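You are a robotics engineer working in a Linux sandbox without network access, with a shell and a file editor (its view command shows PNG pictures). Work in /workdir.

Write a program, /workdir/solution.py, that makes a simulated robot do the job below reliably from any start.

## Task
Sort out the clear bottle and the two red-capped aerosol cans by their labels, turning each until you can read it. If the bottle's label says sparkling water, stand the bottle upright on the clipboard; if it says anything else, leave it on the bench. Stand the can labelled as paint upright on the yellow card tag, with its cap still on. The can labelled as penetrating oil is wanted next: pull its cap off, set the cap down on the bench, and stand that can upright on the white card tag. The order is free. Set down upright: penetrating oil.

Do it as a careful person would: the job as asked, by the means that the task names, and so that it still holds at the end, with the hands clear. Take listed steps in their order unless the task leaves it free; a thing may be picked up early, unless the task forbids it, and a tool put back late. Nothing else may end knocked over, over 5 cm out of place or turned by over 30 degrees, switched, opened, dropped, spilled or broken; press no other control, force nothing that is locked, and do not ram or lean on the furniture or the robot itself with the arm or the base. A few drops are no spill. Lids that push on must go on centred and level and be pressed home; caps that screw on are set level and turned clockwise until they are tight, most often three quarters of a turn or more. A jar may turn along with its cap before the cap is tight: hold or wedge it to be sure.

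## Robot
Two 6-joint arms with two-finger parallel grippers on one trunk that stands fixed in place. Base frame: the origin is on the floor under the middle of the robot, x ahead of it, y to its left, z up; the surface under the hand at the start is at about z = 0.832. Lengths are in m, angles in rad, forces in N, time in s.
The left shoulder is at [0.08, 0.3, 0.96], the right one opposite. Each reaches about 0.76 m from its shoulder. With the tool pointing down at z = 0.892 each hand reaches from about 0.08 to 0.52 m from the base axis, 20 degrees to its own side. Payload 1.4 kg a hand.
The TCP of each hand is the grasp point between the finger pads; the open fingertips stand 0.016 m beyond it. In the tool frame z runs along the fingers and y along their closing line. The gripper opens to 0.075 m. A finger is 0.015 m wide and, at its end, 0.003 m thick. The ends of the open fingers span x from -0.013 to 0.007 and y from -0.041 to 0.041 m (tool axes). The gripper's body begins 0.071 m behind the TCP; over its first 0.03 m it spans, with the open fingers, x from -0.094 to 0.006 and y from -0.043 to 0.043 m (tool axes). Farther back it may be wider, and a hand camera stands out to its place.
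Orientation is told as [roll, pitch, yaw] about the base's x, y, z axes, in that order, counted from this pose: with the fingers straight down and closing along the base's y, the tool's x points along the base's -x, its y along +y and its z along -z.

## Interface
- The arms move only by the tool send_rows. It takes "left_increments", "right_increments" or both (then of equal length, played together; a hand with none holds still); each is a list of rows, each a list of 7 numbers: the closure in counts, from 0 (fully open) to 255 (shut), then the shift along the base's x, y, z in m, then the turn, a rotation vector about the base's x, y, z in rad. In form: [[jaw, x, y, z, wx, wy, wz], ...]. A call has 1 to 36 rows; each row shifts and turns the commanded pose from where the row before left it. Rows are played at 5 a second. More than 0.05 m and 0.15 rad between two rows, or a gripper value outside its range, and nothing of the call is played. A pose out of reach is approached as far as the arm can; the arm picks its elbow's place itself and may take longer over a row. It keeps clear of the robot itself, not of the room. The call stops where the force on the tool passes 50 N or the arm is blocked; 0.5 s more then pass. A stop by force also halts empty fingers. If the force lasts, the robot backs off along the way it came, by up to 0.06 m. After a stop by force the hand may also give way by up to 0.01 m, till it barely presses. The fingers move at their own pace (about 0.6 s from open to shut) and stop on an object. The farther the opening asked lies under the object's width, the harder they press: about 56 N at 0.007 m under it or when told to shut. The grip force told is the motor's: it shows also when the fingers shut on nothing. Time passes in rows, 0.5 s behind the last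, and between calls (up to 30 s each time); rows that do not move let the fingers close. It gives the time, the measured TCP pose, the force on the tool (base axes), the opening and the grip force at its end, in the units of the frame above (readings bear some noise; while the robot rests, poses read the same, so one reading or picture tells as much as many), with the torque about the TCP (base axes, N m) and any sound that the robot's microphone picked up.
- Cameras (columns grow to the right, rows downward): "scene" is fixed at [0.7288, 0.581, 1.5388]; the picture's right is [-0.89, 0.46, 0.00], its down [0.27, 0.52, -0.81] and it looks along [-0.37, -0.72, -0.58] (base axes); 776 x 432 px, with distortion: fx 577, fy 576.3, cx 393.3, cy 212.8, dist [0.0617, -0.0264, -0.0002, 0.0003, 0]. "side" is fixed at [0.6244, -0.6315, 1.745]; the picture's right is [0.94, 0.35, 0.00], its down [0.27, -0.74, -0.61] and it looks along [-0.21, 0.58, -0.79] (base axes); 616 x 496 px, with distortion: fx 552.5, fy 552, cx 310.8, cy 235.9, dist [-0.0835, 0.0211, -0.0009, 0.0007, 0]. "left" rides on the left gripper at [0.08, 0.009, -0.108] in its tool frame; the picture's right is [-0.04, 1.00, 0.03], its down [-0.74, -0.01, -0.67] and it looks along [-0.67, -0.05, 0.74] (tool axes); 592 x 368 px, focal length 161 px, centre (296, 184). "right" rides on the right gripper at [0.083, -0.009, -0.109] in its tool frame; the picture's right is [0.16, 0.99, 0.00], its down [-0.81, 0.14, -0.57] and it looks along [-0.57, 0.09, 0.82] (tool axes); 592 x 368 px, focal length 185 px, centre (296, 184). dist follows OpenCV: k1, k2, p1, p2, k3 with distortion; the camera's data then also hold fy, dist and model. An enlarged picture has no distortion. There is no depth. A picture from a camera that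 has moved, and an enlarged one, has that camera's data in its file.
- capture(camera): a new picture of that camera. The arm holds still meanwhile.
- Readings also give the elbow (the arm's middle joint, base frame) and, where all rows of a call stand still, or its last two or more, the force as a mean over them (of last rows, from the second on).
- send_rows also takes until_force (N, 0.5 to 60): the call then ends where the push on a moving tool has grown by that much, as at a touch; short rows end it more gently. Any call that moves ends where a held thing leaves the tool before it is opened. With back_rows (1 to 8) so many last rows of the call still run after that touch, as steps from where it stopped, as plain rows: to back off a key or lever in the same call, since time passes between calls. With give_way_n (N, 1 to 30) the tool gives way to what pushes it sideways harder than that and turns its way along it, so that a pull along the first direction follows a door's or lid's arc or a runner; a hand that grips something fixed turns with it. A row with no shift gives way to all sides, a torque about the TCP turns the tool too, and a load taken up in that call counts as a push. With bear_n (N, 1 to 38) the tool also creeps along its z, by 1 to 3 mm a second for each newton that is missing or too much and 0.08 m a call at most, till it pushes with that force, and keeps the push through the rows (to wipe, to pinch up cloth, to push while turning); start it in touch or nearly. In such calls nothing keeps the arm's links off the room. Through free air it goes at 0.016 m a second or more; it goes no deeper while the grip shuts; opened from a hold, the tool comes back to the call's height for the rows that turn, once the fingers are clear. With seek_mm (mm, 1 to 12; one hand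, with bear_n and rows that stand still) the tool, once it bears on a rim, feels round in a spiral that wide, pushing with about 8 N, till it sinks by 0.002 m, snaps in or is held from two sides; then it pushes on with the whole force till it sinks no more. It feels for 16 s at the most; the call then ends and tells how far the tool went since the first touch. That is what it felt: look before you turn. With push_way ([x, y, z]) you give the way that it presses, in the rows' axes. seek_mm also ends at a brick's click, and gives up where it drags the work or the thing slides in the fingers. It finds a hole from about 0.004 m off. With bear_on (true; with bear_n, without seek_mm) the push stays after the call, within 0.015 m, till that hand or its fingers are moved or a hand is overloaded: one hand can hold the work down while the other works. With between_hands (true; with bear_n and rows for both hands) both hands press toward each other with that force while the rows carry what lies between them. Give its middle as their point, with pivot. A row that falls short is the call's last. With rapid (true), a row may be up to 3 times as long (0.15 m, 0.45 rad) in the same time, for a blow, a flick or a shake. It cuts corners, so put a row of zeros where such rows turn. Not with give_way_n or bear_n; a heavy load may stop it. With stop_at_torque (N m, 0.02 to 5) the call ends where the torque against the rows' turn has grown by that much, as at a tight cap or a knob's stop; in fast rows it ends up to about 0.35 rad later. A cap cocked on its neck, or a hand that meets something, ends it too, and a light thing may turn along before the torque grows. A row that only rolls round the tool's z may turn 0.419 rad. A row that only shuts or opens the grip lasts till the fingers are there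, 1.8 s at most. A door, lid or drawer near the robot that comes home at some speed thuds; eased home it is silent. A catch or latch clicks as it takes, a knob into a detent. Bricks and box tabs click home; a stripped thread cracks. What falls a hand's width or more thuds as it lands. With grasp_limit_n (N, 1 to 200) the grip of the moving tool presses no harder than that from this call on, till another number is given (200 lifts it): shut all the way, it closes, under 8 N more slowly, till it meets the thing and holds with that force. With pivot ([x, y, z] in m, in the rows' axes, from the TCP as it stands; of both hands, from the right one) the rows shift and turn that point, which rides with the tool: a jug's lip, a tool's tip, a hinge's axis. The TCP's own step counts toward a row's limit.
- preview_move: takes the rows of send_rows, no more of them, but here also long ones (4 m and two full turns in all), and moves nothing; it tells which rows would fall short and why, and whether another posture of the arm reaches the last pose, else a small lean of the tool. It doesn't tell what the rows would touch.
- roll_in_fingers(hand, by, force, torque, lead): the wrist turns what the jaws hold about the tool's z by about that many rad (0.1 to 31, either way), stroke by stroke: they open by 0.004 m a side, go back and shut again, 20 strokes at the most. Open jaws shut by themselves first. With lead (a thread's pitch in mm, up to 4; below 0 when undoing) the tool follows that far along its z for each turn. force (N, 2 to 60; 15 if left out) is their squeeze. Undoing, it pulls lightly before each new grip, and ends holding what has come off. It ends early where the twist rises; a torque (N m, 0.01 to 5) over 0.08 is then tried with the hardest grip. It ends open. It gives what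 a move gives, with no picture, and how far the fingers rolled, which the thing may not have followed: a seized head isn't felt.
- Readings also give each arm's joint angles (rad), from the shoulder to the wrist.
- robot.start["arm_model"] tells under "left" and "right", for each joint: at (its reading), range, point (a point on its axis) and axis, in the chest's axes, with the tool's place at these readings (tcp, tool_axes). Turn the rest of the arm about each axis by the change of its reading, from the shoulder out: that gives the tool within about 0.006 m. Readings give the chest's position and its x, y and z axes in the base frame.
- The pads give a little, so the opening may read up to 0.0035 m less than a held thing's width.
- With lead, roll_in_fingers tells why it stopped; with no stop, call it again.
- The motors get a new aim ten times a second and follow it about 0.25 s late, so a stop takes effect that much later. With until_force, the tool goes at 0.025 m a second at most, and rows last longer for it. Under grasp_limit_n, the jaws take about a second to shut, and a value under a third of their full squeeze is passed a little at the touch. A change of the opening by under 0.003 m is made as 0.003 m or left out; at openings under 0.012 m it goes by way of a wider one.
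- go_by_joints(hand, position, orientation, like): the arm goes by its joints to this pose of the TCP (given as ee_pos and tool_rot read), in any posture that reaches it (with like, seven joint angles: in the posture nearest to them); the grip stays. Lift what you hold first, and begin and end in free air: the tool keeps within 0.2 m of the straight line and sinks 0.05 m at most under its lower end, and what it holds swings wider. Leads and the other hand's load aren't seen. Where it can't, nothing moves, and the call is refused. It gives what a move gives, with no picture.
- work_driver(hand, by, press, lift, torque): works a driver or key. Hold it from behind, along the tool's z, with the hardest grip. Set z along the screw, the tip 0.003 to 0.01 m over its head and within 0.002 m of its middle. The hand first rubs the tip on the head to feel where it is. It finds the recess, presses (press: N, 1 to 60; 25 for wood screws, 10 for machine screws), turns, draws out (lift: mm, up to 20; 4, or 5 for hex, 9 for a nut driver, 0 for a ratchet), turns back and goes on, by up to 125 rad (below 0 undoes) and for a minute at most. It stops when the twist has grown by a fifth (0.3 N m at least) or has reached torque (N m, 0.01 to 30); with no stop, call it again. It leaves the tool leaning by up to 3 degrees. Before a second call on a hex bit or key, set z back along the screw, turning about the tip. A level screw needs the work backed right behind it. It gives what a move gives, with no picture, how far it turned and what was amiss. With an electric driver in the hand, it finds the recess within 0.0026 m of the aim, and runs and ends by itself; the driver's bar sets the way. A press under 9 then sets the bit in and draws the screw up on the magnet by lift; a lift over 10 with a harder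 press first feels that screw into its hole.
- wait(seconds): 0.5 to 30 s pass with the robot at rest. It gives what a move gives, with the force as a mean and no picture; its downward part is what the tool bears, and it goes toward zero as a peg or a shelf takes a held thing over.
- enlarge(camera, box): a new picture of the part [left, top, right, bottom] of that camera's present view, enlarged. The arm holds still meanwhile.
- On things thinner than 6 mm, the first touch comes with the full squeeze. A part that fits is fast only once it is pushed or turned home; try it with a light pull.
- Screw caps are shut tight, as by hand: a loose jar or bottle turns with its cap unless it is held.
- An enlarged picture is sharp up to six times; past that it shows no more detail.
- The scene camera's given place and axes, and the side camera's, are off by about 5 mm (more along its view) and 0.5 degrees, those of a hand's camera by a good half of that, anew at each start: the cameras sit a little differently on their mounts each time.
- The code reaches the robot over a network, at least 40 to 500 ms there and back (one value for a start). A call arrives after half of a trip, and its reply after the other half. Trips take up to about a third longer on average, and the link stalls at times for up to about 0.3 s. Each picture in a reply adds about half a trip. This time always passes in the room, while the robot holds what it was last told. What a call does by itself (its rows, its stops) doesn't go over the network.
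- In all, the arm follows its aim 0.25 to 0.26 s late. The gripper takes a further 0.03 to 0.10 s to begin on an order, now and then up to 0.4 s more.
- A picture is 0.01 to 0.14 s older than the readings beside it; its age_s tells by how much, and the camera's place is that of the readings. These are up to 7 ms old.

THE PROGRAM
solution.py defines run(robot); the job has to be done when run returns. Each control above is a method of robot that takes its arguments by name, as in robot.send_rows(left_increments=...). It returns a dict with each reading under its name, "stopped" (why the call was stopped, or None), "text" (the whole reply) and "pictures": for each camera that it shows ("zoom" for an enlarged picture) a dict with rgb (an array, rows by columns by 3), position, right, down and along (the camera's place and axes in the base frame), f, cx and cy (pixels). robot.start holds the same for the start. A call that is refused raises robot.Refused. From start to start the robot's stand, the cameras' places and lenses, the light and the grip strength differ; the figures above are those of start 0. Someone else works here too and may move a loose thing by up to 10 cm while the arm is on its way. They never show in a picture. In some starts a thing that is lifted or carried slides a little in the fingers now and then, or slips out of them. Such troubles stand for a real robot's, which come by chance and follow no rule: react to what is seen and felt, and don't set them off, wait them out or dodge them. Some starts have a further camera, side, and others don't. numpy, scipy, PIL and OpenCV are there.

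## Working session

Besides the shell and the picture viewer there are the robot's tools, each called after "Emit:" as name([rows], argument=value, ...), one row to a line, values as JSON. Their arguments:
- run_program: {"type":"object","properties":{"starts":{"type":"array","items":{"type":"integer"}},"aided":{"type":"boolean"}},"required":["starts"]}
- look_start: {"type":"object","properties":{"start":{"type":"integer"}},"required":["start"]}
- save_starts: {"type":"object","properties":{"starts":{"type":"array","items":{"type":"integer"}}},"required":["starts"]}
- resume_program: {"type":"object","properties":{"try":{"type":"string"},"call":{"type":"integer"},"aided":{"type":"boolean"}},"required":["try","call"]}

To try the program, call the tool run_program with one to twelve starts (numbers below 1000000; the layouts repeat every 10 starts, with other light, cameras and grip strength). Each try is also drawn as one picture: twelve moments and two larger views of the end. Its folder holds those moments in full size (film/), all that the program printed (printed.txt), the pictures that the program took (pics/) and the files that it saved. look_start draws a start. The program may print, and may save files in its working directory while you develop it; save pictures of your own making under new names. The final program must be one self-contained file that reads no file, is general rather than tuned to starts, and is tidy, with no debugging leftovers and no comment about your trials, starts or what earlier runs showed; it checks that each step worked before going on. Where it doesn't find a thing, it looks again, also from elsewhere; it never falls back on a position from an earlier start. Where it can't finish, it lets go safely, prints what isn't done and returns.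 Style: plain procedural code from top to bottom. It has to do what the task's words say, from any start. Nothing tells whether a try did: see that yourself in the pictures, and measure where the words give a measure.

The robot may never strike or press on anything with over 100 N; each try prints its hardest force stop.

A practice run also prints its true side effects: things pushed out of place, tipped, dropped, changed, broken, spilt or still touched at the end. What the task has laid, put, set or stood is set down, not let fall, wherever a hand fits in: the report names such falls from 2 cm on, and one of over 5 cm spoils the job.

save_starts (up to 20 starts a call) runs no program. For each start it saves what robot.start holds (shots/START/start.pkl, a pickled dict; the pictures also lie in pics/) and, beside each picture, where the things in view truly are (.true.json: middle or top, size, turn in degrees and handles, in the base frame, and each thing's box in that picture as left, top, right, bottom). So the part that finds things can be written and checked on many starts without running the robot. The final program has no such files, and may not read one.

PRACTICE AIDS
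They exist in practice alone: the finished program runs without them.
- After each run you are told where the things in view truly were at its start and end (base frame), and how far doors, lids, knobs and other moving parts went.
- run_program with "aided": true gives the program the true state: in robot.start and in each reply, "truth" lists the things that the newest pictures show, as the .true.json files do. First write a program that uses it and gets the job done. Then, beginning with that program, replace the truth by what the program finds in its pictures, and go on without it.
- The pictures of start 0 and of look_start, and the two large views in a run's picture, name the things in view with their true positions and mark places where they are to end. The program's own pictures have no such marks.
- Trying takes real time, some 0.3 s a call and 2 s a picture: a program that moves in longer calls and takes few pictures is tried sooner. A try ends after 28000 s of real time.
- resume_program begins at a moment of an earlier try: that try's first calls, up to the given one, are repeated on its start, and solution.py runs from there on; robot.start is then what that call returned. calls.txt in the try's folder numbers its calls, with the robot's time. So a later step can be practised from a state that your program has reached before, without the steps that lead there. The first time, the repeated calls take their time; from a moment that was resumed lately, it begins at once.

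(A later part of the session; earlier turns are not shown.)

```bash
cd /workdir && cat src/20_fit.py src/30_move.py
```

```text
# ---------------------------------------------------------------- fitting outlines to pictures

def can_shape(seam, height):
    """A capped aerosol can. Walls are (radius, z, radius, z); rings are (radius, z), the last being the top."""
    return {"radius": 0.033, "height": height, "colour": "red", "patch": (0.0323, seam, height),
            "walls": [(0.0323, 0.008, 0.0323, seam - 0.012), (0.0324, seam + 0.004, 0.032, height - 0.006)],
            "rings": [(0.0323, 0.005), (0.0325, seam), (0.0315, height - 0.002)]}


SHORT_CAN, TALL_CAN = can_shape(0.130, 0.175), can_shape(0.147, 0.198)
BOTTLE = {"radius": 0.032, "height": 0.216, "colour": "yellow", "patch": (0.0155, 0.200, 0.216),
          "walls": [(0.031, 0.014, 0.031, 0.060), (0.032, 0.066, 0.032, 0.111), (0.0157, 0.203, 0.0157, 0.213)],
          "rings": [(0.028, 0.002), (0.032, 0.0645), (0.032, 0.113), (0.0157, 0.199), (0.015, 0.2155)]}


def sample(image, uv):
    """The image's values at pixel positions, zero outside it."""
    flat = np.asarray(uv, np.float32).reshape(-1, 2)
    padded = np.resize(flat, (-(-len(flat) // 1024), 1024, 2))
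    values = cv2.remap(image, padded, None, cv2.INTER_LINEAR)
    return values.reshape(-1, *image.shape[2:])[:len(flat)].reshape(*np.shape(uv)[:-1], *image.shape[2:])


def inside(pic, uv, border=1):
    height, width = pic["rgb"].shape[:2]
    return np.all((uv >= border) & (uv <= np.array([width, height]) - 1 - border), -1)


def ramp(x, low, high):
    return np.clip((x - low) / (high - low), 0, 1)


def colour_map(rgb, colour):
    """How surely each pixel has that colour, from 0 to 1."""
    r, g, b = np.moveaxis(rgb.astype(np.float32) + 4, -1, 0)
    if colour == "red":
        return ramp(1 - g / r, 0.5, 0.66) * ramp(1 - b / r, 0.25, 0.4) * ramp(r, 40, 70)
    if colour == "yellow":
        return ramp(1 - b / g, 0.3, 0.48) * ramp(g / r, 0.6, 0.72) * ramp(r / g, 0.7, 0.85) * ramp(g, 70, 120)
    return ramp(1 - r / b, 0.2, 0.4) * ramp(1 - g / b, 0.1, 0.22) * ramp(b, 35, 60)


def facing(pic, centre, half_width, half_height, pixel):
    """The picture redrawn upright about a point, at a given pixel size (m) there."""
    along = unit(centre - pic["position"])
    right = unit(np.cross(along, UP))
    down = np.cross(along, right)
    cols, rows = int(half_width / pixel), int(half_height / pixel)
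    u, v = np.meshgrid(np.arange(-cols, cols + 1), np.arange(-rows, rows + 1))
    uv = project(pic, centre + pixel * (u[..., None] * right + v[..., None] * down))
    shrink = np.linalg.norm(uv[rows, cols + 1] - uv[rows, cols])
    rgb = cv2.GaussianBlur(pic["rgb"].astype(np.float32), (0, 0), max(0.4 * shrink, 0.3))
    return {"rgb": cv2.remap(rgb, uv.astype(np.float32), None, cv2.INTER_LINEAR, borderMode=cv2.BORDER_REPLICATE),
            "valid": inside(pic, uv).astype(np.float32), "position": pic["position"], "right": right, "down": down,
            "along": along, "f": np.linalg.norm(centre - pic["position"]) / pixel, "cx": cols + 0.5, "cy": rows + 0.5}


def outline(shape, eye, step=0.004):
    """Points and tangents of the edges that a round thing shows to an eye, in its own frame."""
    facing_eye, far = bearing(eye), np.hypot(eye[0], eye[1])
    points, tangents = [], []
    for r0, z0, r1, z1 in shape["walls"]:
        t = np.linspace(0, 1, max(5, int((z1 - z0) / step)))[:, None]
        for side in (1, -1):
            out = ahead(facing_eye + side * np.arccos(min(r0 / far, 1)))
            low, high = r0 * out + z0 * UP, r1 * out + z1 * UP
            points.append(low + t * (high - low))
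            tangents.append(unit(high - low) + 0 * t)
    for r, z in shape["rings"]:
        whole = z == shape["rings"][-1][1] and eye[2] > z
        half = 0.96 * np.pi if whole else 0.8 * np.arccos(min(r / far, 1))
        angle = facing_eye + np.linspace(-half, half, max(7, int(1.5 * half * r / step)))
        points.append(r * ahead(angle) + z * UP)
        tangents.append(ahead(angle + np.pi / 2))
    return np.concatenate(points), np.concatenate(tangents)


def normals_in(pic, points, tangents):
    uv = project(pic, points)
    return uv, unit(project(pic, points + 0.001 * tangents) - uv) @ np.array([[0.0, 1.0], [-1.0, 0.0]])


def edge_tensor(pic):
    """The colour gradient's second moments at each pixel."""
    rgb = cv2.GaussianBlur(22 * np.sqrt(pic["rgb"].astype(np.float32) + 8), (0, 0), 1.0)
    gx, gy = cv2.Sobel(rgb, -1, 1, 0, scale=0.125), cv2.Sobel(rgb, -1, 0, 1, scale=0.125)
    tensor = np.stack([np.mean(gx * gx, -1), np.mean(gx * gy, -1), np.mean(gy * gy, -1)], -1)
    return tensor * pic["valid"][..., None]


def edge_strength(tensor, normal):
    """How clearly an edge runs square to the normal, from 0 to 1."""
    nx, ny = normal[..., 0], normal[..., 1]
    across = tensor[..., 0] * nx * nx + 2 * tensor[..., 1] * nx * ny + tensor[..., 2] * ny * ny
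    lengthwise = tensor[..., 0] + tensor[..., 2] - across
    slope = np.sqrt(np.maximum(across - 3 * lengthwise, 0))
    return slope / (slope + 5)


def snap(pic, tensor, curve, guess, leeway, reach=5.0):
    """Adjusts the parameters of curve until it lies on the picture's edges. Gives them and the edges' support."""
    guess, leeway = np.array(guess, float), np.asarray(leeway, float)
    offsets = np.arange(-2.5 * reach, 2.5 * reach + 0.1, 0.5)
    for spreads in (np.geomspace(reach, 1.5, 8), np.geomspace(2.0, 1.0, 6)):
        uv, normal = normals_in(pic, *curve(guess))
        slopes = np.stack([np.sum((project(pic, curve(guess + 0.01 * nudge)[0]) - uv) * normal, -1) / 0.01
                           for nudge in np.diag(leeway)], -1)
        edges = edge_strength(sample(tensor, uv[:, None] + offsets[:, None] * normal[:, None]), normal[:, None])
        peaks = edges * ((edges >= np.roll(edges, 1, 1)) & (edges >= np.roll(edges, -1, 1)))
        change = np.zeros(len(guess))
        for spread in spreads:
            near = np.exp(-0.5 * ((offsets - (slopes @ change)[:, None]) / spread) ** 2)
            pull = peaks ** 3 * near
            total = pull.sum(1) + 1e-9
            weight = total / (total + 0.06) / spread ** 2
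            change = np.linalg.solve(slopes.T * weight @ slopes + 4 * np.eye(len(guess)),
                                     slopes.T @ (weight * (pull @ offsets) / total) - 4 * guess / leeway)
        guess += change * leeway
    return guess, np.max(peaks * near, 1)


def patch_points(shape, eye):
    """Points on a thing's coloured part, and points just around that part as the eye sees it."""
    r, low, high = shape["patch"]
    front = bearing(eye)[..., None]
    on = [r * ahead(front + np.linspace(-0.9, 0.9, 5)) + (low + t * (high - low)) * UP for t in (0.2, 0.5, 0.8)]
    around = [(r + 0.008) * ahead(front + np.array([-np.pi / 2, np.pi / 2])) + z * UP
              for z in np.linspace(low, high, 4)]
    behind = np.where(eye[..., 2:] > high, front + np.pi, front)
    around.append(r * ahead(behind + np.linspace(-0.9, 0.9, 6)) + (high + 0.011) * UP)
    return np.concatenate(on, -2), np.concatenate(around, -2)


def fit_round(pic, shape, foot, shift, depth, lean, axis=UP):
    """Finds a round thing within shift (across the view), depth (along it) and lean (rad) of where it's expected."""
    half = shape["height"] / 2
    centre = foot + half * axis
    view = facing(pic, centre, 1.3 * shape["radius"] + shift + 0.02, 1.4 * half + shift + 0.025, 0.0005)
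    tensor = edge_tensor(view)
    frame = turned(np.cross(UP, axis))
    ways = np.stack([view["right"], view["down"], view["along"]])
    hinges = np.stack([np.cross(UP, view["right"]), view["right"]])

    def placed(q):
        rot = turned(q[3:] @ hinges) @ frame
        return centre + q[:3] @ ways - half * rot[:, 2], rot

    def curve(q):
        base, rot = placed(q)
        return base + points @ rot.T, tangents @ rot.T

    def colour_pixels(q):
        base, rot = placed(q)
        return [project(view, base + part @ rot.T) for part in patch_points(shape, (pic["position"] - base) @ rot)]

    points, tangents = outline(shape, (pic["position"] - foot) @ frame)
    colour = cv2.GaussianBlur(colour_map(view["rgb"], shape["colour"]) * view["valid"], (0, 0), 1.5)
    span = int(shift / 0.002) + 1
    layers = [cv2.dilate(edge_strength(tensor, ahead(k * np.pi / 16).astype(np.float32)), np.ones((5, 5)))
              for k in range(16)] + [colour]
    layers = np.stack([cv2.GaussianBlur(layer, (0, 0), 1.5)[::4, ::4] for layer in layers])
    windows = np.lib.stride_tricks.sliding_window_view(np.pad(layers, ((0, 0), (span, span), (span, span))),
                                                       (2 * span + 1, 2 * span + 1), (1, 2))

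    def mean_when_shifted(layer, uv):
        u, v = np.clip(np.rint(uv / 4).astype(int), 0, np.array(layers.shape[:0:-1]) - 1).T
        return windows[layer, v, u].mean(0)

    tries = []
    depth_step = 0.025 * np.linalg.norm(centre - pic["position"])
    for away in depth_step * np.arange(-int(depth / depth_step), int(depth / depth_step) + 1):
        for tilt in 0.03 * np.arange(-int(lean / 0.03), int(lean / 0.03) + 1):
            q = np.array([0, 0, away, tilt, 0])
            uv, normal = normals_in(view, *curve(q))
            on, around = colour_pixels(q)
            score = (mean_when_shifted(np.rint(bearing(normal) * 16 / np.pi).astype(int) % 16, uv)
                     + 0.15 * (mean_when_shifted(16, on) - mean_when_shifted(16, around)))
            row, col = np.unravel_index(np.argmax(score), score.shape)
            q[:2] = 0.002 * (np.array([col, row]) - span) * (1 + 0.025 * away / depth_step)
            tries.append((score.max(), q))
    best = None
    for _, q in sorted(tries, key=lambda item: -item[0])[:5]:
        for reach in (4.0, 2.0):
            base, rot = placed(q)
            points, tangents = outline(shape, (pic["position"] - base) @ rot)
            q, support = snap(view, tensor, curve, q, [shift, shift, depth, lean, lean], reach)
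        base, rot = placed(q)
        seen = sample(view["valid"], project(view, curve(q)[0]))
        on, around = [sample(colour, uv).mean() for uv in colour_pixels(q)]
        fit = {"foot": base, "axis": rot[:, 2], "colour": on, "seen": seen.mean(),
               "score": support.sum() / max(seen.sum(), 0.6 * len(seen)) + 0.1 * (on - around)}
        if best is None or fit["score"] > best["score"]:
            best = fit
    return best


# ---------------------------------------------------------------- moving the hands and taking pictures

OPEN, SHUT = 0, 255
# Outline of one open finger as the hand's camera sees it (tool frame).
FINGER_EDGES = [[(0.0007, 0.0375, 0.015), (-0.0064, 0.0375, 0.0171), (-0.0112, 0.0375, 0.0148),
                 (-0.0159, 0.0375, 0.0115), (-0.024, 0.0375, 0.006)],
                [(0.006, 0.0403, 0.0106), (0.006, 0.0422, -0.0005), (0.006, 0.0443, -0.0116),
                 (0.006, 0.0468, -0.0191), (0.006, 0.0523, -0.032), (0.006, 0.0579, -0.045)],
                [(0.006, 0.0377, 0.0152), (0.006, 0.0389, 0.0152)]]


def reading(cell, hand):
    reply = cell["reply"]
    return (np.array(reply[hand + "_ee_pos"]),
            Rotation.from_euler("xyz", reply[hand + "_tool_rot"]).as_matrix() @ FINGERS_DOWN)


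def tool(cell, hand):
    """The tool's pose: its reading, corrected by what the hand's camera has shown."""
    pos, rot = reading(cell, hand)
    return pos + cell["offset"][hand], rot @ cell["trim"][hand]


def gap(cell, hand):
    return cell["reply"][hand + "_finger_gap"]


def play(cell, hand, steps, **options):
    """Sends rows of shifts and turns. Tells whether they all ran."""
    rows = [[cell["jaw"][hand], *map(float, step)] for step in steps]
    for first in range(0, len(rows), 36):
        cell["reply"] = cell["robot"].send_rows(**{hand + "_increments": rows[first:first + 36]}, **options)
        if cell["reply"]["stopped"]:
            return False
    return True


def move(cell, hand, pos, rot=None, speed=0.15, **options):
    """A straight move that starts and ends softly."""
    here, axes = tool(cell, hand)
    step = np.r_[pos - here, np.zeros(3) if rot is None else turn_between(axes, rot)]
    count = int(5 * max(np.linalg.norm(step[:3]), 0.25 * np.linalg.norm(step[3:])) / speed) + 2
    shares = np.r_[0.5, np.ones(count - 2), 0.5] / (count - 1)
    return play(cell, hand, shares[:, None] * step, **options)


def move_exactly(cell, hand, pos, rot, speed=0.08, within=0.003):
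    """Moves, and makes up for what the soft joints leave short."""
    for _ in range(3):
        if not move(cell, hand, pos, rot, speed):
            return False
        if np.linalg.norm(tool(cell, hand)[0] - pos) < within:
            break
    return True


def set_jaws(cell, hand, jaw, **options):
    cell["jaw"][hand] = jaw
    play(cell, hand, np.zeros((4, 6)), **options)


def corrected(cell, camera, pic):
    """A hand's picture with the corrections of the hand's pose and of the camera's seat."""
    if camera not in SIDE:
        return pic
    (read_pos, read_rot), (pos, rot) = reading(cell, camera), tool(cell, camera)
    twist = rot @ read_rot.T
    return dict(pic, position=pos + twist @ (pic["position"] - read_pos) + rot @ cell["seat"][camera],
                **{key: twist @ pic[key] for key in ("right", "down", "along")})


def lens(cell, camera):
    """The camera's data as it stands now, without a new picture."""
    pic = cell["robot"].start["pictures"][camera]
    if camera not in SIDE:
        return pic
    (start_pos, start_rot), (pos, rot) = reading({"reply": cell["robot"].start}, camera), reading(cell, camera)
    twist = rot @ start_rot.T
    return corrected(cell, camera, dict(pic, position=pos + twist @ (pic["position"] - start_pos),
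                                        **{key: twist @ pic[key] for key in ("right", "down", "along")}))


def picture(cell, camera):
    return corrected(cell, camera, cell["robot"].capture(camera=camera)["pictures"][camera])


def close_up(cell, camera, foot, radius, low, high):
    """An enlarged picture of an upright cylinder, or None where that is out of view."""
    view = lens(cell, camera)
    uv = project(view, [foot + radius * ahead(k * np.pi / 4) + z * UP for k in range(8) for z in (low, high)])
    first, last = np.maximum(uv.min(0), 0), np.minimum(uv.max(0), view["rgb"].shape[1::-1])
    if np.any(last - first < 12):
        return None
    reply = cell["robot"].enlarge(camera=camera, box=[int(v) for v in (*first, *last)])
    return corrected(cell, camera, reply["pictures"]["zoom"])


def camera_seat(pic, pos, rot):
    """From a picture of the open fingers: how far the camera sits off its told place, and the fit's support."""
    corners = [np.array(edge) * [1, side, 1] for edge in FINGER_EDGES for side in (1, -1)]
    pieces = [(a + t * (b - a), unit(b - a)) for edge in corners for a, b in zip(edge, edge[1:])
              for t in (0.125, 0.375, 0.625, 0.875)]
    points, tangents = np.moveaxis(np.array(pieces), 1, 0) @ rot.T
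    view = facing(pic, pos, 0.09, 0.06, 0.0005)
    tensor = edge_tensor(view)

    def curve(shift):
        return pos + points - rot @ shift, tangents

    def match(shift):
        uv, normal = normals_in(view, *curve(shift))
        return edge_strength(sample(tensor, uv), normal).mean()

    steps = np.arange(-0.01, 0.0101, 0.001)
    guess = max((rot.T @ (a * view["right"] + b * view["down"]) for a in steps for b in steps), key=match)
    shift, support = snap(view, tensor, curve, guess, [0.006] * 3, 2.0)
    return shift, support.mean()
```

```bash
cd /workdir && cat dev/e3.py dev/trace.py dev/lib.py dev/sheet.py; ls runs/005_start22 runs/005_start22/film
```

```text
def sight(cell,hand,thing,wide):
    shape=thing['shape'];pic=close_up(cell,hand,thing['at'],0.05,-0.02,shape['height']+0.02)
    fit=fit_round(pic,shape,thing['at'],*((0.035,0.03,0.13) if wide else (0.008,0.008,0.03)))
    pos,rot=tool(cell,hand);level=turned(np.cross(fit['axis'],UP));h=(pos[2]-thing['at'][2])
    seen=pos+level@(fit['foot']-pos)
    print('fit',round(fit['score'],2),(seen-thing['at'])*1e3,np.degrees(fit['axis'][:2]))
    if wide is not None:
        cell['trim'][hand]=cell['trim'][hand]@rot.T@level@rot;cell['offset'][hand]=cell['offset'][hand]+thing['at']-seen
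        print('lateral',(thing['at']-tool(cell,hand)[0])@rot[:,1]*1e3)
def grab(cell,hand,thing,hd,dip,h,force):
    R=attitude(hd,dip);g=thing['at']+h*UP
    move(cell,hand,g-0.085*ahead(hd)+UP*(0.3-h),R)
    move(cell,hand,g-0.085*ahead(hd),R)
    for k,s in enumerate((0.05,0.028,-0.005)):
        sight(cell,hand,thing,k==0);move(cell,hand,g-s*ahead(hd),R,0.05)
    sight(cell,hand,thing,False)
    set_jaws(cell,hand,SHUT,grasp_limit_n=force);sight(cell,hand,thing,None)
def tr(cell,names):
    print([(t['name'],t['centre'],t['tilt'],t['yaw'],t['foot_top_z']) for t in cell['robot'].capture(camera='scene')['truth'] if t['name'] in names])
def park(cell,h): move(cell,h,np.array([0.24,SIDE[h]*.27,1.10]),attitude(-SIDE[h]*.2,0.85))
def leave(cell,h):
    set_jaws(cell,h,OPEN);p,R=tool(cell,h);p=p-0.07*ahead(bearing(R[:,2]));move(cell,h,p,speed=0.06);move(cell,h,np.r_[p[:2],1.13]);park(cell,h)
def down(cell,h,n):
    for _ in range(n): play(cell,h,[[0,0,-0.002,0,0,0]]*2)
def run(robot):
    cell=dict(robot=robot,reply=robot.start,jaw={h:0 for h in SIDE},offset={h:np.zeros(3) for h in SIDE},seat={h:np.zeros(3) for h in SIDE},trim={h:np.eye(3) for h in SIDE})
    for h in SIDE:
        print(camera_seat(robot.start['pictures'][h],*tool(cell,h)))
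        move(cell,h,tool(cell,h)[0]+[-0.02,0,0.1]);park(cell,h)
        cell['seat'][h],s=camera_seat(picture(cell,h),*tool(cell,h));print(cell['seat'][h],s)
    T={t['name']:np.r_[t['centre'][:2],t['foot_top_z'][0]] for t in robot.start['truth'] if 'size' in t}
    tags=sorted([np.r_[t['centre']] for t in robot.start['truth'] if t['name']=='bundle tag'],key=lambda p:p[0])
    for name,shape,h,goal,hg,force in(('spray can',TALL_CAN,'left',tags[1],0.115,40),('water bottle',BOTTLE,'right',T['clipboard']+[0,0,0.004],0.103,30)):
        th=dict(at=T[name],shape=shape);hd=bearing(T[name]-mount(h))
        grab(cell,h,th,hd,0.27,hg,force);tr(cell,[name])
        move_exactly(cell,h,T[name]+(hg+0.03)*UP,attitude(hd,.27));tr(cell,[name]);th['at']=T[name]+0.03*UP;sight(cell,h,th,None)
        hd=bearing(goal-mount(h))
        move_exactly(cell,h,goal+(hg+0.03)*UP,attitude(hd,.27));tr(cell,[name]);th['at']=goal+0.03*UP;sight(cell,h,th,None)
        if h=='left': down(cell,h,13)
        else:
            play(cell,h,[[0,0,-0.003,0,0,0]]*5);play(cell,h,[[0,0,-0.002,0,0,0]]*22,until_force=6);print(cell['reply']['text']);play(cell,h,np.zeros((3,6)))
        tr(cell,[name]);leave(cell,h);tr(cell,[name]);print(goal)
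    name='penetrating oil can';th=dict(at=T[name],shape=SHORT_CAN);h='left';hd=bearing(T[name]-mount(h))
    grab(cell,h,th,hd,0.27,0.1,40);move_exactly(cell,h,T[name]+0.13*UP,attitude(hd,.27))
    move_exactly(cell,h,tags[0]+0.13*UP,attitude(-0.5,.27));play(cell,h,[[0,0,-0.003,0,0,0]]*5);play(cell,h,[[0,0,-0.002,0,0,0]]*22,until_force=6);leave(cell,h);tr(cell,[name]);print(tags[0])
    th['at']=tags[0]
    grab(cell,'right',th,np.radians(103),0.22,0.097,60)
    down(cell,'right',3)
    grab(cell,'left',th,np.radians(-70),0.8,0.155,30)
    for c in('scene','side'): close_up(cell,c,th['at'],0.1,0,0.25)
    for _ in range(14):
        play(cell,'left',[[0,0,0.003,0,0,0]]*2);r=cell['reply'];print('      R',r['right_ee_pos'],r['right_contact_force'],[(t['centre'],t['tilt']) for t in r['truth'] if t['name'] in(name,'lid') and dist(t['centre'],tags[0])<0.05])
    for c in('scene','side'): close_up(cell,c,th['at'],0.1,0,0.25)
    picture(cell,'left');picture(cell,'right')
    p,R=tool(cell,'left');move(cell,'left',p-0.08*ahead(bearing(R[:,2])))
    move_exactly(cell,'left',T[name]+0.1*UP,attitude(0,0.8));move_exactly(cell,'left',T[name]+0.05*UP,attitude(0,0.8));down(cell,'left',9);tr(cell,['lid'])
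    for c in('scene','side'): close_up(cell,c,T[name],0.1,0,0.15)
    leave(cell,'left');leave(cell,'right');tr(cell,[name,'lid'])
    for c in('scene','side','left','right'): close_up(cell,c,th['at'],0.05,0,0.2)

import pickle, types
_run = run
def run(robot):
    LOG=[];out=open('trace.txt','w')
    def note(*a): out.write(' '.join(str(x) for x in a)+'\n');out.flush()
    globals()['print']=note
    np.set_printoptions(precision=4,suppress=True,linewidth=200)
    import sys
    n=[0,0]
    def wrapped(name):
        def f(**k):
            r=getattr(robot,name)(**k);n[0]+=1
            st=[];fr=sys._getframe(1);cell=None
            while fr and fr.f_code.co_name!='run':
                st.append(fr.f_code.co_name);cell=fr.f_locals.get('cell',cell);fr=fr.f_back
            e=dict(n=n[0],name=name,args=k,stack=st,reply={a:b for a,b in r.items() if a not in('pictures','text')})
            if cell: e['cell']=pickle.loads(pickle.dumps({a:b for a,b in cell.items() if a in('offset','trim','seat','things','places','bench')}))
            if r.get('pictures'):
                n[1]+=1;e['pic']=n[1]
                for c,p in r['pictures'].items():
                    e['file']='%03d_%s.png'%(n[1],c);e['cam']={a:b for a,b in (corrected(cell,k['camera'],p) if cell else p).items() if a!='rgb'}
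                note('  #%d'%n[0],name,k['camera'],e['file'],'<'.join(st[1:4]))
            elif name=='send_rows':
                h='left' if 'left_increments' in k else 'right';rows=np.array(k[h+'_increments'])
                note('  #%d'%n[0],'t%.0f'%r['clock'],h[0],'d',np.int32(np.rint(rows[:,1:4].sum(0)*1e3)).tolist(),'p',np.round(np.array(r[h+'_ee_pos'])*1e3,1).tolist(),'r',np.round(np.degrees(r[h+'_tool_rot']),1).tolist(),'F',r[h+'_contact_force'],'g',r[h+'_finger_gap'],r[h+'_gripper_force'],'<'.join([s for s in st if s not in('play','move','move_exactly')][:2]),r['stopped'] or '',{a:b for a,b in r.items() if 'sound' in a or 'hear' in a or 'short' in a} or '')
            LOG.append(e);return r
        return f
    start=robot.start
    if globals().get('NO_SIDE',lambda s:False)(start): start=dict(start,pictures={c:p for c,p in start['pictures'].items() if c!='side'});note('NO SIDE')
    proxy=types.SimpleNamespace(start=start,Refused=robot.Refused,**{k:wrapped(k) for k in('send_rows','capture','enlarge','wait','preview_move','go_by_joints')})
    try: _run(proxy)
    finally: pickle.dump(LOG,open('log.pkl','wb'))
import glob,pickle,sys
from sheet import *
for f in sorted(glob.glob('/workdir/src/*.py')): exec(compile(open(f).read(),f,'exec'))
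np.set_printoptions(precision=1,suppress=True,linewidth=200)
def runlog(n,s): return pickle.load(open(f'/workdir/runs/{n:03d}_start{s}/log.pkl','rb'))
def foot(s,name):
    t=[t for t in truth(s%10)+truth(s%10+10) if t['name']==name][0];return np.r_[t['centre'][:2],t['foot_top_z'][0]]
SH={'penetrating oil can':SHORT_CAN,'spray can':TALL_CAN,'water bottle':BOTTLE}
def tpose(r,h): return np.array(r[h+'_ee_pos']),Rotation.from_euler('xyz',r[h+'_tool_rot']).as_matrix()@FINGERS_DOWN
def drawfit(pic,shape,f,px=0.0006,hw=0.06):
    v=facing(pic,f['foot']+f['axis']*shape['height']/2,hw,0.14,px);im=np.clip(v['rgb'],0,255).astype(np.uint8).copy()
    R=turned(np.cross(UP,f['axis']));P,_=outline(shape,(pic['position']-f['foot'])@R)
    for u in project(v,f['foot']+P@R.T): cv2.circle(im,tuple(np.int32(u*16)),14,(0,255,0),-1,cv2.LINE_AA,4)
    return im
def joints(hand,pos,rot):
    along = rot[..., 2]
    wrist = pos - TCP_OFFSET * rot[..., 0] - HAND_LENGTH * along
    az=bearing(wrist - mount(hand));out = ahead(az)
    across = np.cross(UP, out)
    sideways = np.sum(along * across, -1)
    link = unit(along - sideways[..., None] * across)
    knuckle = wrist - WRIST_LINK * link
    shoulder = mount(hand) + SHOULDER_OUT * out
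    far, high = np.sum((knuckle - shoulder) * out, -1), knuckle[..., 2] - SHOULDER_Z
    span = np.hypot(far, high)
    bend = np.arccos(np.clip((span ** 2 - UPPER_ARM ** 2 - FOREARM ** 2) / (2 * UPPER_ARM * FOREARM), -1, 1))
    lean = np.arctan2(far, high) - np.arctan2(FOREARM * np.sin(bend), UPPER_ARM + FOREARM * np.cos(bend))
    nod = wrap(np.arctan2(np.sum(link * out, -1), link[..., 2]) - lean - bend - KINK)
    crown = np.cross(link, across)
    roll = np.arctan2(np.sum(crown * rot[..., 1], -1),-np.sum(crown * rot[..., 0], -1))
    return np.array([az,lean,bend+KINK,nod,np.arcsin(sideways),roll])
import pickle,numpy as np,cv2,sys,json
def load(i): return pickle.load(open(f'/workdir/shots/{i}/start.pkl','rb'))
def truth(i):
    out={}
    import glob
    for f in sorted(glob.glob(f'/workdir/shots/{i}/pics/*.true.json')):
        for t in json.load(open(f))['things']:
            out[(t['name'],tuple(t['centre']) if 'centre' in t else str(t))]=t
    return list(out.values())
def sheet(ims,cols,w,h,name,labels=None):
    rows=(len(ims)+cols-1)//cols
    S=np.zeros((rows*h,cols*w,3),np.uint8)
    for k,im in enumerate(ims):
        s=min(w/im.shape[1],h/im.shape[0])
        im=cv2.resize(im,None,fx=s,fy=s,interpolation=cv2.INTER_AREA if s<1 else cv2.INTER_CUBIC)[:h,:w]
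        if im.ndim==2: im=np.dstack([im]*3)
        im=np.ascontiguousarray(im)
        if labels: 
            cv2.putText(im,str(labels[k]),(4,16),0,0.5,(0,0,0),3);cv2.putText(im,str(labels[k]),(4,16),0,0.5,(255,255,0),1)
        S[k//cols*h:k//cols*h+im.shape[0],k%cols*w:k%cols*w+im.shape[1]]=im
    cv2.imwrite(name,S[...,::-1])
runs/005_start22:
calls.txt
film
film.png
log.pkl
pics
printed.txt
solution.py
trace.txt

runs/005_start22/film:
00_0s.png
01_22s.png
02_32s.png
03_53s.png
04_68s.png
05_82s.png
06_95s.png
07_119s.png
08_136s.png
09_170s.png
10_201s.png
11_225s.png
```

```bash
cd /workdir && cat runs/005_start22/printed.txt | cut -c1-400; sed -n 1,75p runs/005_start22/trace.txt | cut -c1-260
```

```text
(array([-0.0012, -0.0001,  0.0032]), np.float64(0.4071122355198732))
  #1 t2 l d [-20, 0, 100] p [285.3, 301.1, 981.3] r [0.3, 0.5, -0.3] F [-0.7, -0.3, -3.1] g 0.075 0.1   
  #2 t4 l d [-45, -31, 119] p [240.6, 271.2, 1104.2] r [-0.2, -41.4, -11.2] F [0.5, -0.5, 3.1] g 0.075 0.1 park  
  #3 capture left 001_left.png 
[-0.0001  0.      0.0035] 0.45789897936224355
(array([0.0013, 0.0011, 0.0025]), np.float64(0.5587784525394988))
  #4 t6 r d [-20, 0, 100] p [378.2, -300.6, 979.7] r [-0.3, 0.5, 0.5] F [-3.7, 0.2, -3.5] g 0.075 0.0   
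  #5 t8 r d [-138, 31, 120] p [242.3, -269.0, 1107.9] r [0.1, -42.7, 11.4] F [1.1, -2.0, 2.0] g 0.075 0.1 park  
  #6 capture right 002_right.png 
[0.0006 0.0011 0.0047] 0.5230490808339993
  #7 t11 l d [224, -59, 36] p [463.3, 211.6, 1142.6] r [0.9, -74.8, -13.0] F [-3.7, 2.1, -3.3] g 0.075 0.1 grab  
  #8 t14 l d [2, 0, -187] p [467.7, 211.5, 959.8] r [-0.2, -74.9, -12.3] F [0.3, -1.0, 1.6] g 0.075 0.0 grab  
  #9 enlarge left 003_zoom.png sight<grab
fit 0.64 [ 4.4797 -0.7071  5.4589] [-0.4476  2.6852]
lateral 0.5526996637420639
  #10 t16 l d [36, -8, 2] p [500.5, 203.9, 955.4] r [-7.6, -74.8, -5.0] F [-4.4, 1.0, 0.5] g 0.075 0.0 grab  
  #11 enlarge left 004_zoom.png sight<grab
fit 0.65 [-0.223  -0.5515 -0.2217] [-0.3166  0.0692]
lateral -0.8434794179989682
  #12 t18 l d [24, -5, 6] p [524.7, 198.8, 962.2] r [-11.2, -75.9, -1.3] F [-4.3, 0.3, 0.8] g 0.075 0.1 grab  
  #13 enlarge left 005_zoom.png sight<grab
fit 0.66 [ 0.0064 -0.5853  0.1918] [-0.1182  0.0005]
lateral -0.37429871976443385
  #14 t20 l d [32, -8, -1] p [557.2, 191.4, 963.5] r [-11.5, -76.3, -1.1] F [-3.8, 0.4, 0.8] g 0.075 0.0 grab  
  #15 enlarge left 006_zoom.png sight<grab
fit 0.59 [ -0.4451  -2.1598 -14.8358] [-0.0836  0.0351]
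lateral -2.03882484929956
  #16 t22 l d [0, 0, 0] p [557.5, 191.3, 963.9] r [-11.4, -76.3, -1.2] F [-3.0, 0.8, 0.9] g 0.0639 36.8 set_jaws<grab  
  #17 enlarge left 007_zoom.png sight<grab
fit 0.55 [ 0.0376  2.4076 -0.0991] [-0.2692  0.0969]
  #18 capture scene 008_scene.png 
[('spray can', [0.548, 0.196, 0.931], 0, 175.0, [0.841, 1.02])]
  #19 t24 l d [-6, -1, 13] p [553.8, 190.6, 965.2] r [-10.4, -74.8, -2.3] F [1.8, 0.7, -2.5] g 0.0639 36.8   
  #20 t25 l d [-2, -1, 11] p [549.1, 190.7, 966.1] r [-9.4, -73.6, -3.2] F [3.0, 0.1, -3.5] g 0.0639 36.6   
  #21 t26 l d [3, -1, 10] p [548.6, 190.9, 966.3] r [-9.4, -73.6, -3.2] F [3.7, -0.4, -3.2] g 0.0639 36.4   
  #22 capture scene 009_scene.png 
[('spray can', [0.537, 0.197, 0.932], 3, 176.0, [0.841, 1.023])]
  #23 enlarge left 010_zoom.png sight
fit 0.45 [ -9.8744   2.5847 -12.6611] [0.1225 0.7673]
  #24 t30 l d [108, -182, 11] p [653.8, 13.5, 969.2] r [-9.6, -74.6, -15.9] F [-0.3, 0.8, -3.6] g 0.0639 37.3   
  #25 t31 l d [3, -5, 8] p [655.7, 8.9, 968.9] r [-9.0, -74.3, -17.2] F [-13.3, 6.4, -4.7] g 0.0639 37.0   
  #26 t32 l d [1, 0, 9] p [656.6, 9.4, 971.1] r [-9.5, -74.7, -16.7] F [5.6, -3.2, -2.9] g 0.0639 36.9   
  #27 capture scene 011_scene.png 
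[('spray can', [0.649, 0.018, 0.933], 2, 162.0, [0.842, 1.024])]
  #28 enlarge left 012_zoom.png sight
fit 0.47 [-7.1998  2.7409 -9.783 ] [ 0.1316 -0.0255]
  #29 t34 l d [0, 0, -4] p [657.1, 8.1, 970.6] r [-9.5, -74.9, -16.7] F [0.3, 0.4, -2.3] g 0.0639 36.8 down  
  #30 t35 l d [0, 0, -4] p [658.1, 7.3, 970.2] r [-9.9, -75.5, -16.4] F [-0.2, 0.1, -2.7] g 0.0639 36.9 down  
  #31 t36 l d [0, 0, -4] p [659.2, 7.3, 969.9] r [-10.5, -76.2, -15.9] F [2.0, -1.2, -1.9] g 0.0639 37.1 down  
  #32 t37 l d [0, 0, -4] p [659.3, 7.0, 969.6] r [-10.8, -76.7, -15.6] F [1.1, 0.7, -2.3] g 0.0639 37.1 down  
  #33 t38 l d [0, 0, -4] p [659.9, 6.5, 969.3] r [-11.2, -77.2, -15.2] F [0.7, -0.2, -0.4] g 0.0639 36.9 down  
  #34 t39 l d [0, 0, -4] p [660.3, 6.2, 969.3] r [-11.7, -77.8, -14.7] F [1.8, -1.0, -0.9] g 0.0639 37.0 down  
  #35 t40 l d [0, 0, -4] p [660.4, 5.8, 969.1] r [-12.3, -78.3, -14.2] F [-1.0, 0.8, -0.7] g 0.0639 37.0 down  
  #36 t42 l d [0, 0, -4] p [661.2, 5.3, 969.3] r [-13.0, -79.0, -13.5] F [-1.2, 0.2, -0.3] g 0.0639 36.7 down  
  #37 t43 l d [0, 0, -4] p [662.1, 5.1, 969.2] r [-13.6, -79.4, -12.9] F [-0.2, 0.3, -0.2] g 0.0639 36.6 down  
  #38 t44 l d [0, 0, -4] p [662.3, 4.7, 969.4] r [-14.2, -79.9, -12.4] F [-1.8, 1.4, 1.1] g 0.0639 36.7 down  
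  #39 t45 l d [0, 0, -4] p [663.9, 4.1, 969.9] r [-15.5, -80.8, -11.1] F [-0.4, 0.5, 1.1] g 0.0639 37.0 down  
  #40 t46 l d [0, 0, -4] p [664.8, 3.9, 970.1] r [-16.5, -81.4, -10.0] F [-2.9, 2.2, 2.1] g 0.0639 37.1 down  
  #41 t47 l d [0, 0, -4] p [665.3, 3.5, 970.3] r [-18.0, -82.1, -8.6] F [0.8, 0.3, 1.1] g 0.0639 37.2 down  
  #42 capture scene 013_scene.png 
[('spray can', [0.662, 0.011, 0.934], 6, 162.0, [0.841, 1.026])]
  #43 t49 l d [0, 0, 0] p [666.2, 2.2, 974.3] r [-19.6, -83.1, -7.2] F [-2.6, 0.9, 1.0] g 0.075 0.1 set_jaws<leave  
  #44 t51 l d [-63, 31, 0] p [605.5, 31.8, 964.2] r [-17.9, -82.4, -8.8] F [6.6, -3.4, -1.1] g 0.075 0.1 leave  
  #45 t53 l d [-2, 1, 156] p [604.3, 33.6, 1115.6] r [-17.9, -82.4, -8.8] F [-1.1, 0.4, -3.1] g 0.075 0.1 leave  
  #46 t57 l d [-360, 232, -25] p [241.7, 265.1, 1100.2] r [-3.3, -43.6, -7.9] F [0.6, -2.5, -0.6] g 0.075 0.1 park<leave  
  #47 capture scene 014_scene.png 
[('spray can', [0.665, 0.011, 0.931], 1, 166.0, [0.841, 1.022])]
[0.653 0.013 0.842]
  #48 t60 r d [162, 200, 33] p [401.1, -73.3, 1134.2] r [0.5, -73.3, 32.9] F [-0.4, 0.5, 0.7] g 0.075 0.0 grab  
  #49 t62 r d [3, 4, -190] p [406.2, -66.1, 952.8] r [-0.1, -75.5, 33.7] F [-1.9, -0.7, 3.9] g 0.075 0.1 grab  
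  #50 enlarge right 015_zoom.png sight<grab
fit 0.48 [5.3789 5.3633 5.4653] [-2.5235  0.113 ]
lateral 0.12202705263048705
  #51 t64 r d [33, 22, -3] p [436.5, -45.6, 943.3] r [-5.4, -75.5, 39.5] F [-3.4, -2.6, 1.6] g 0.075 0.0 grab  
  #52 enlarge right 016_zoom.png sight<grab
```

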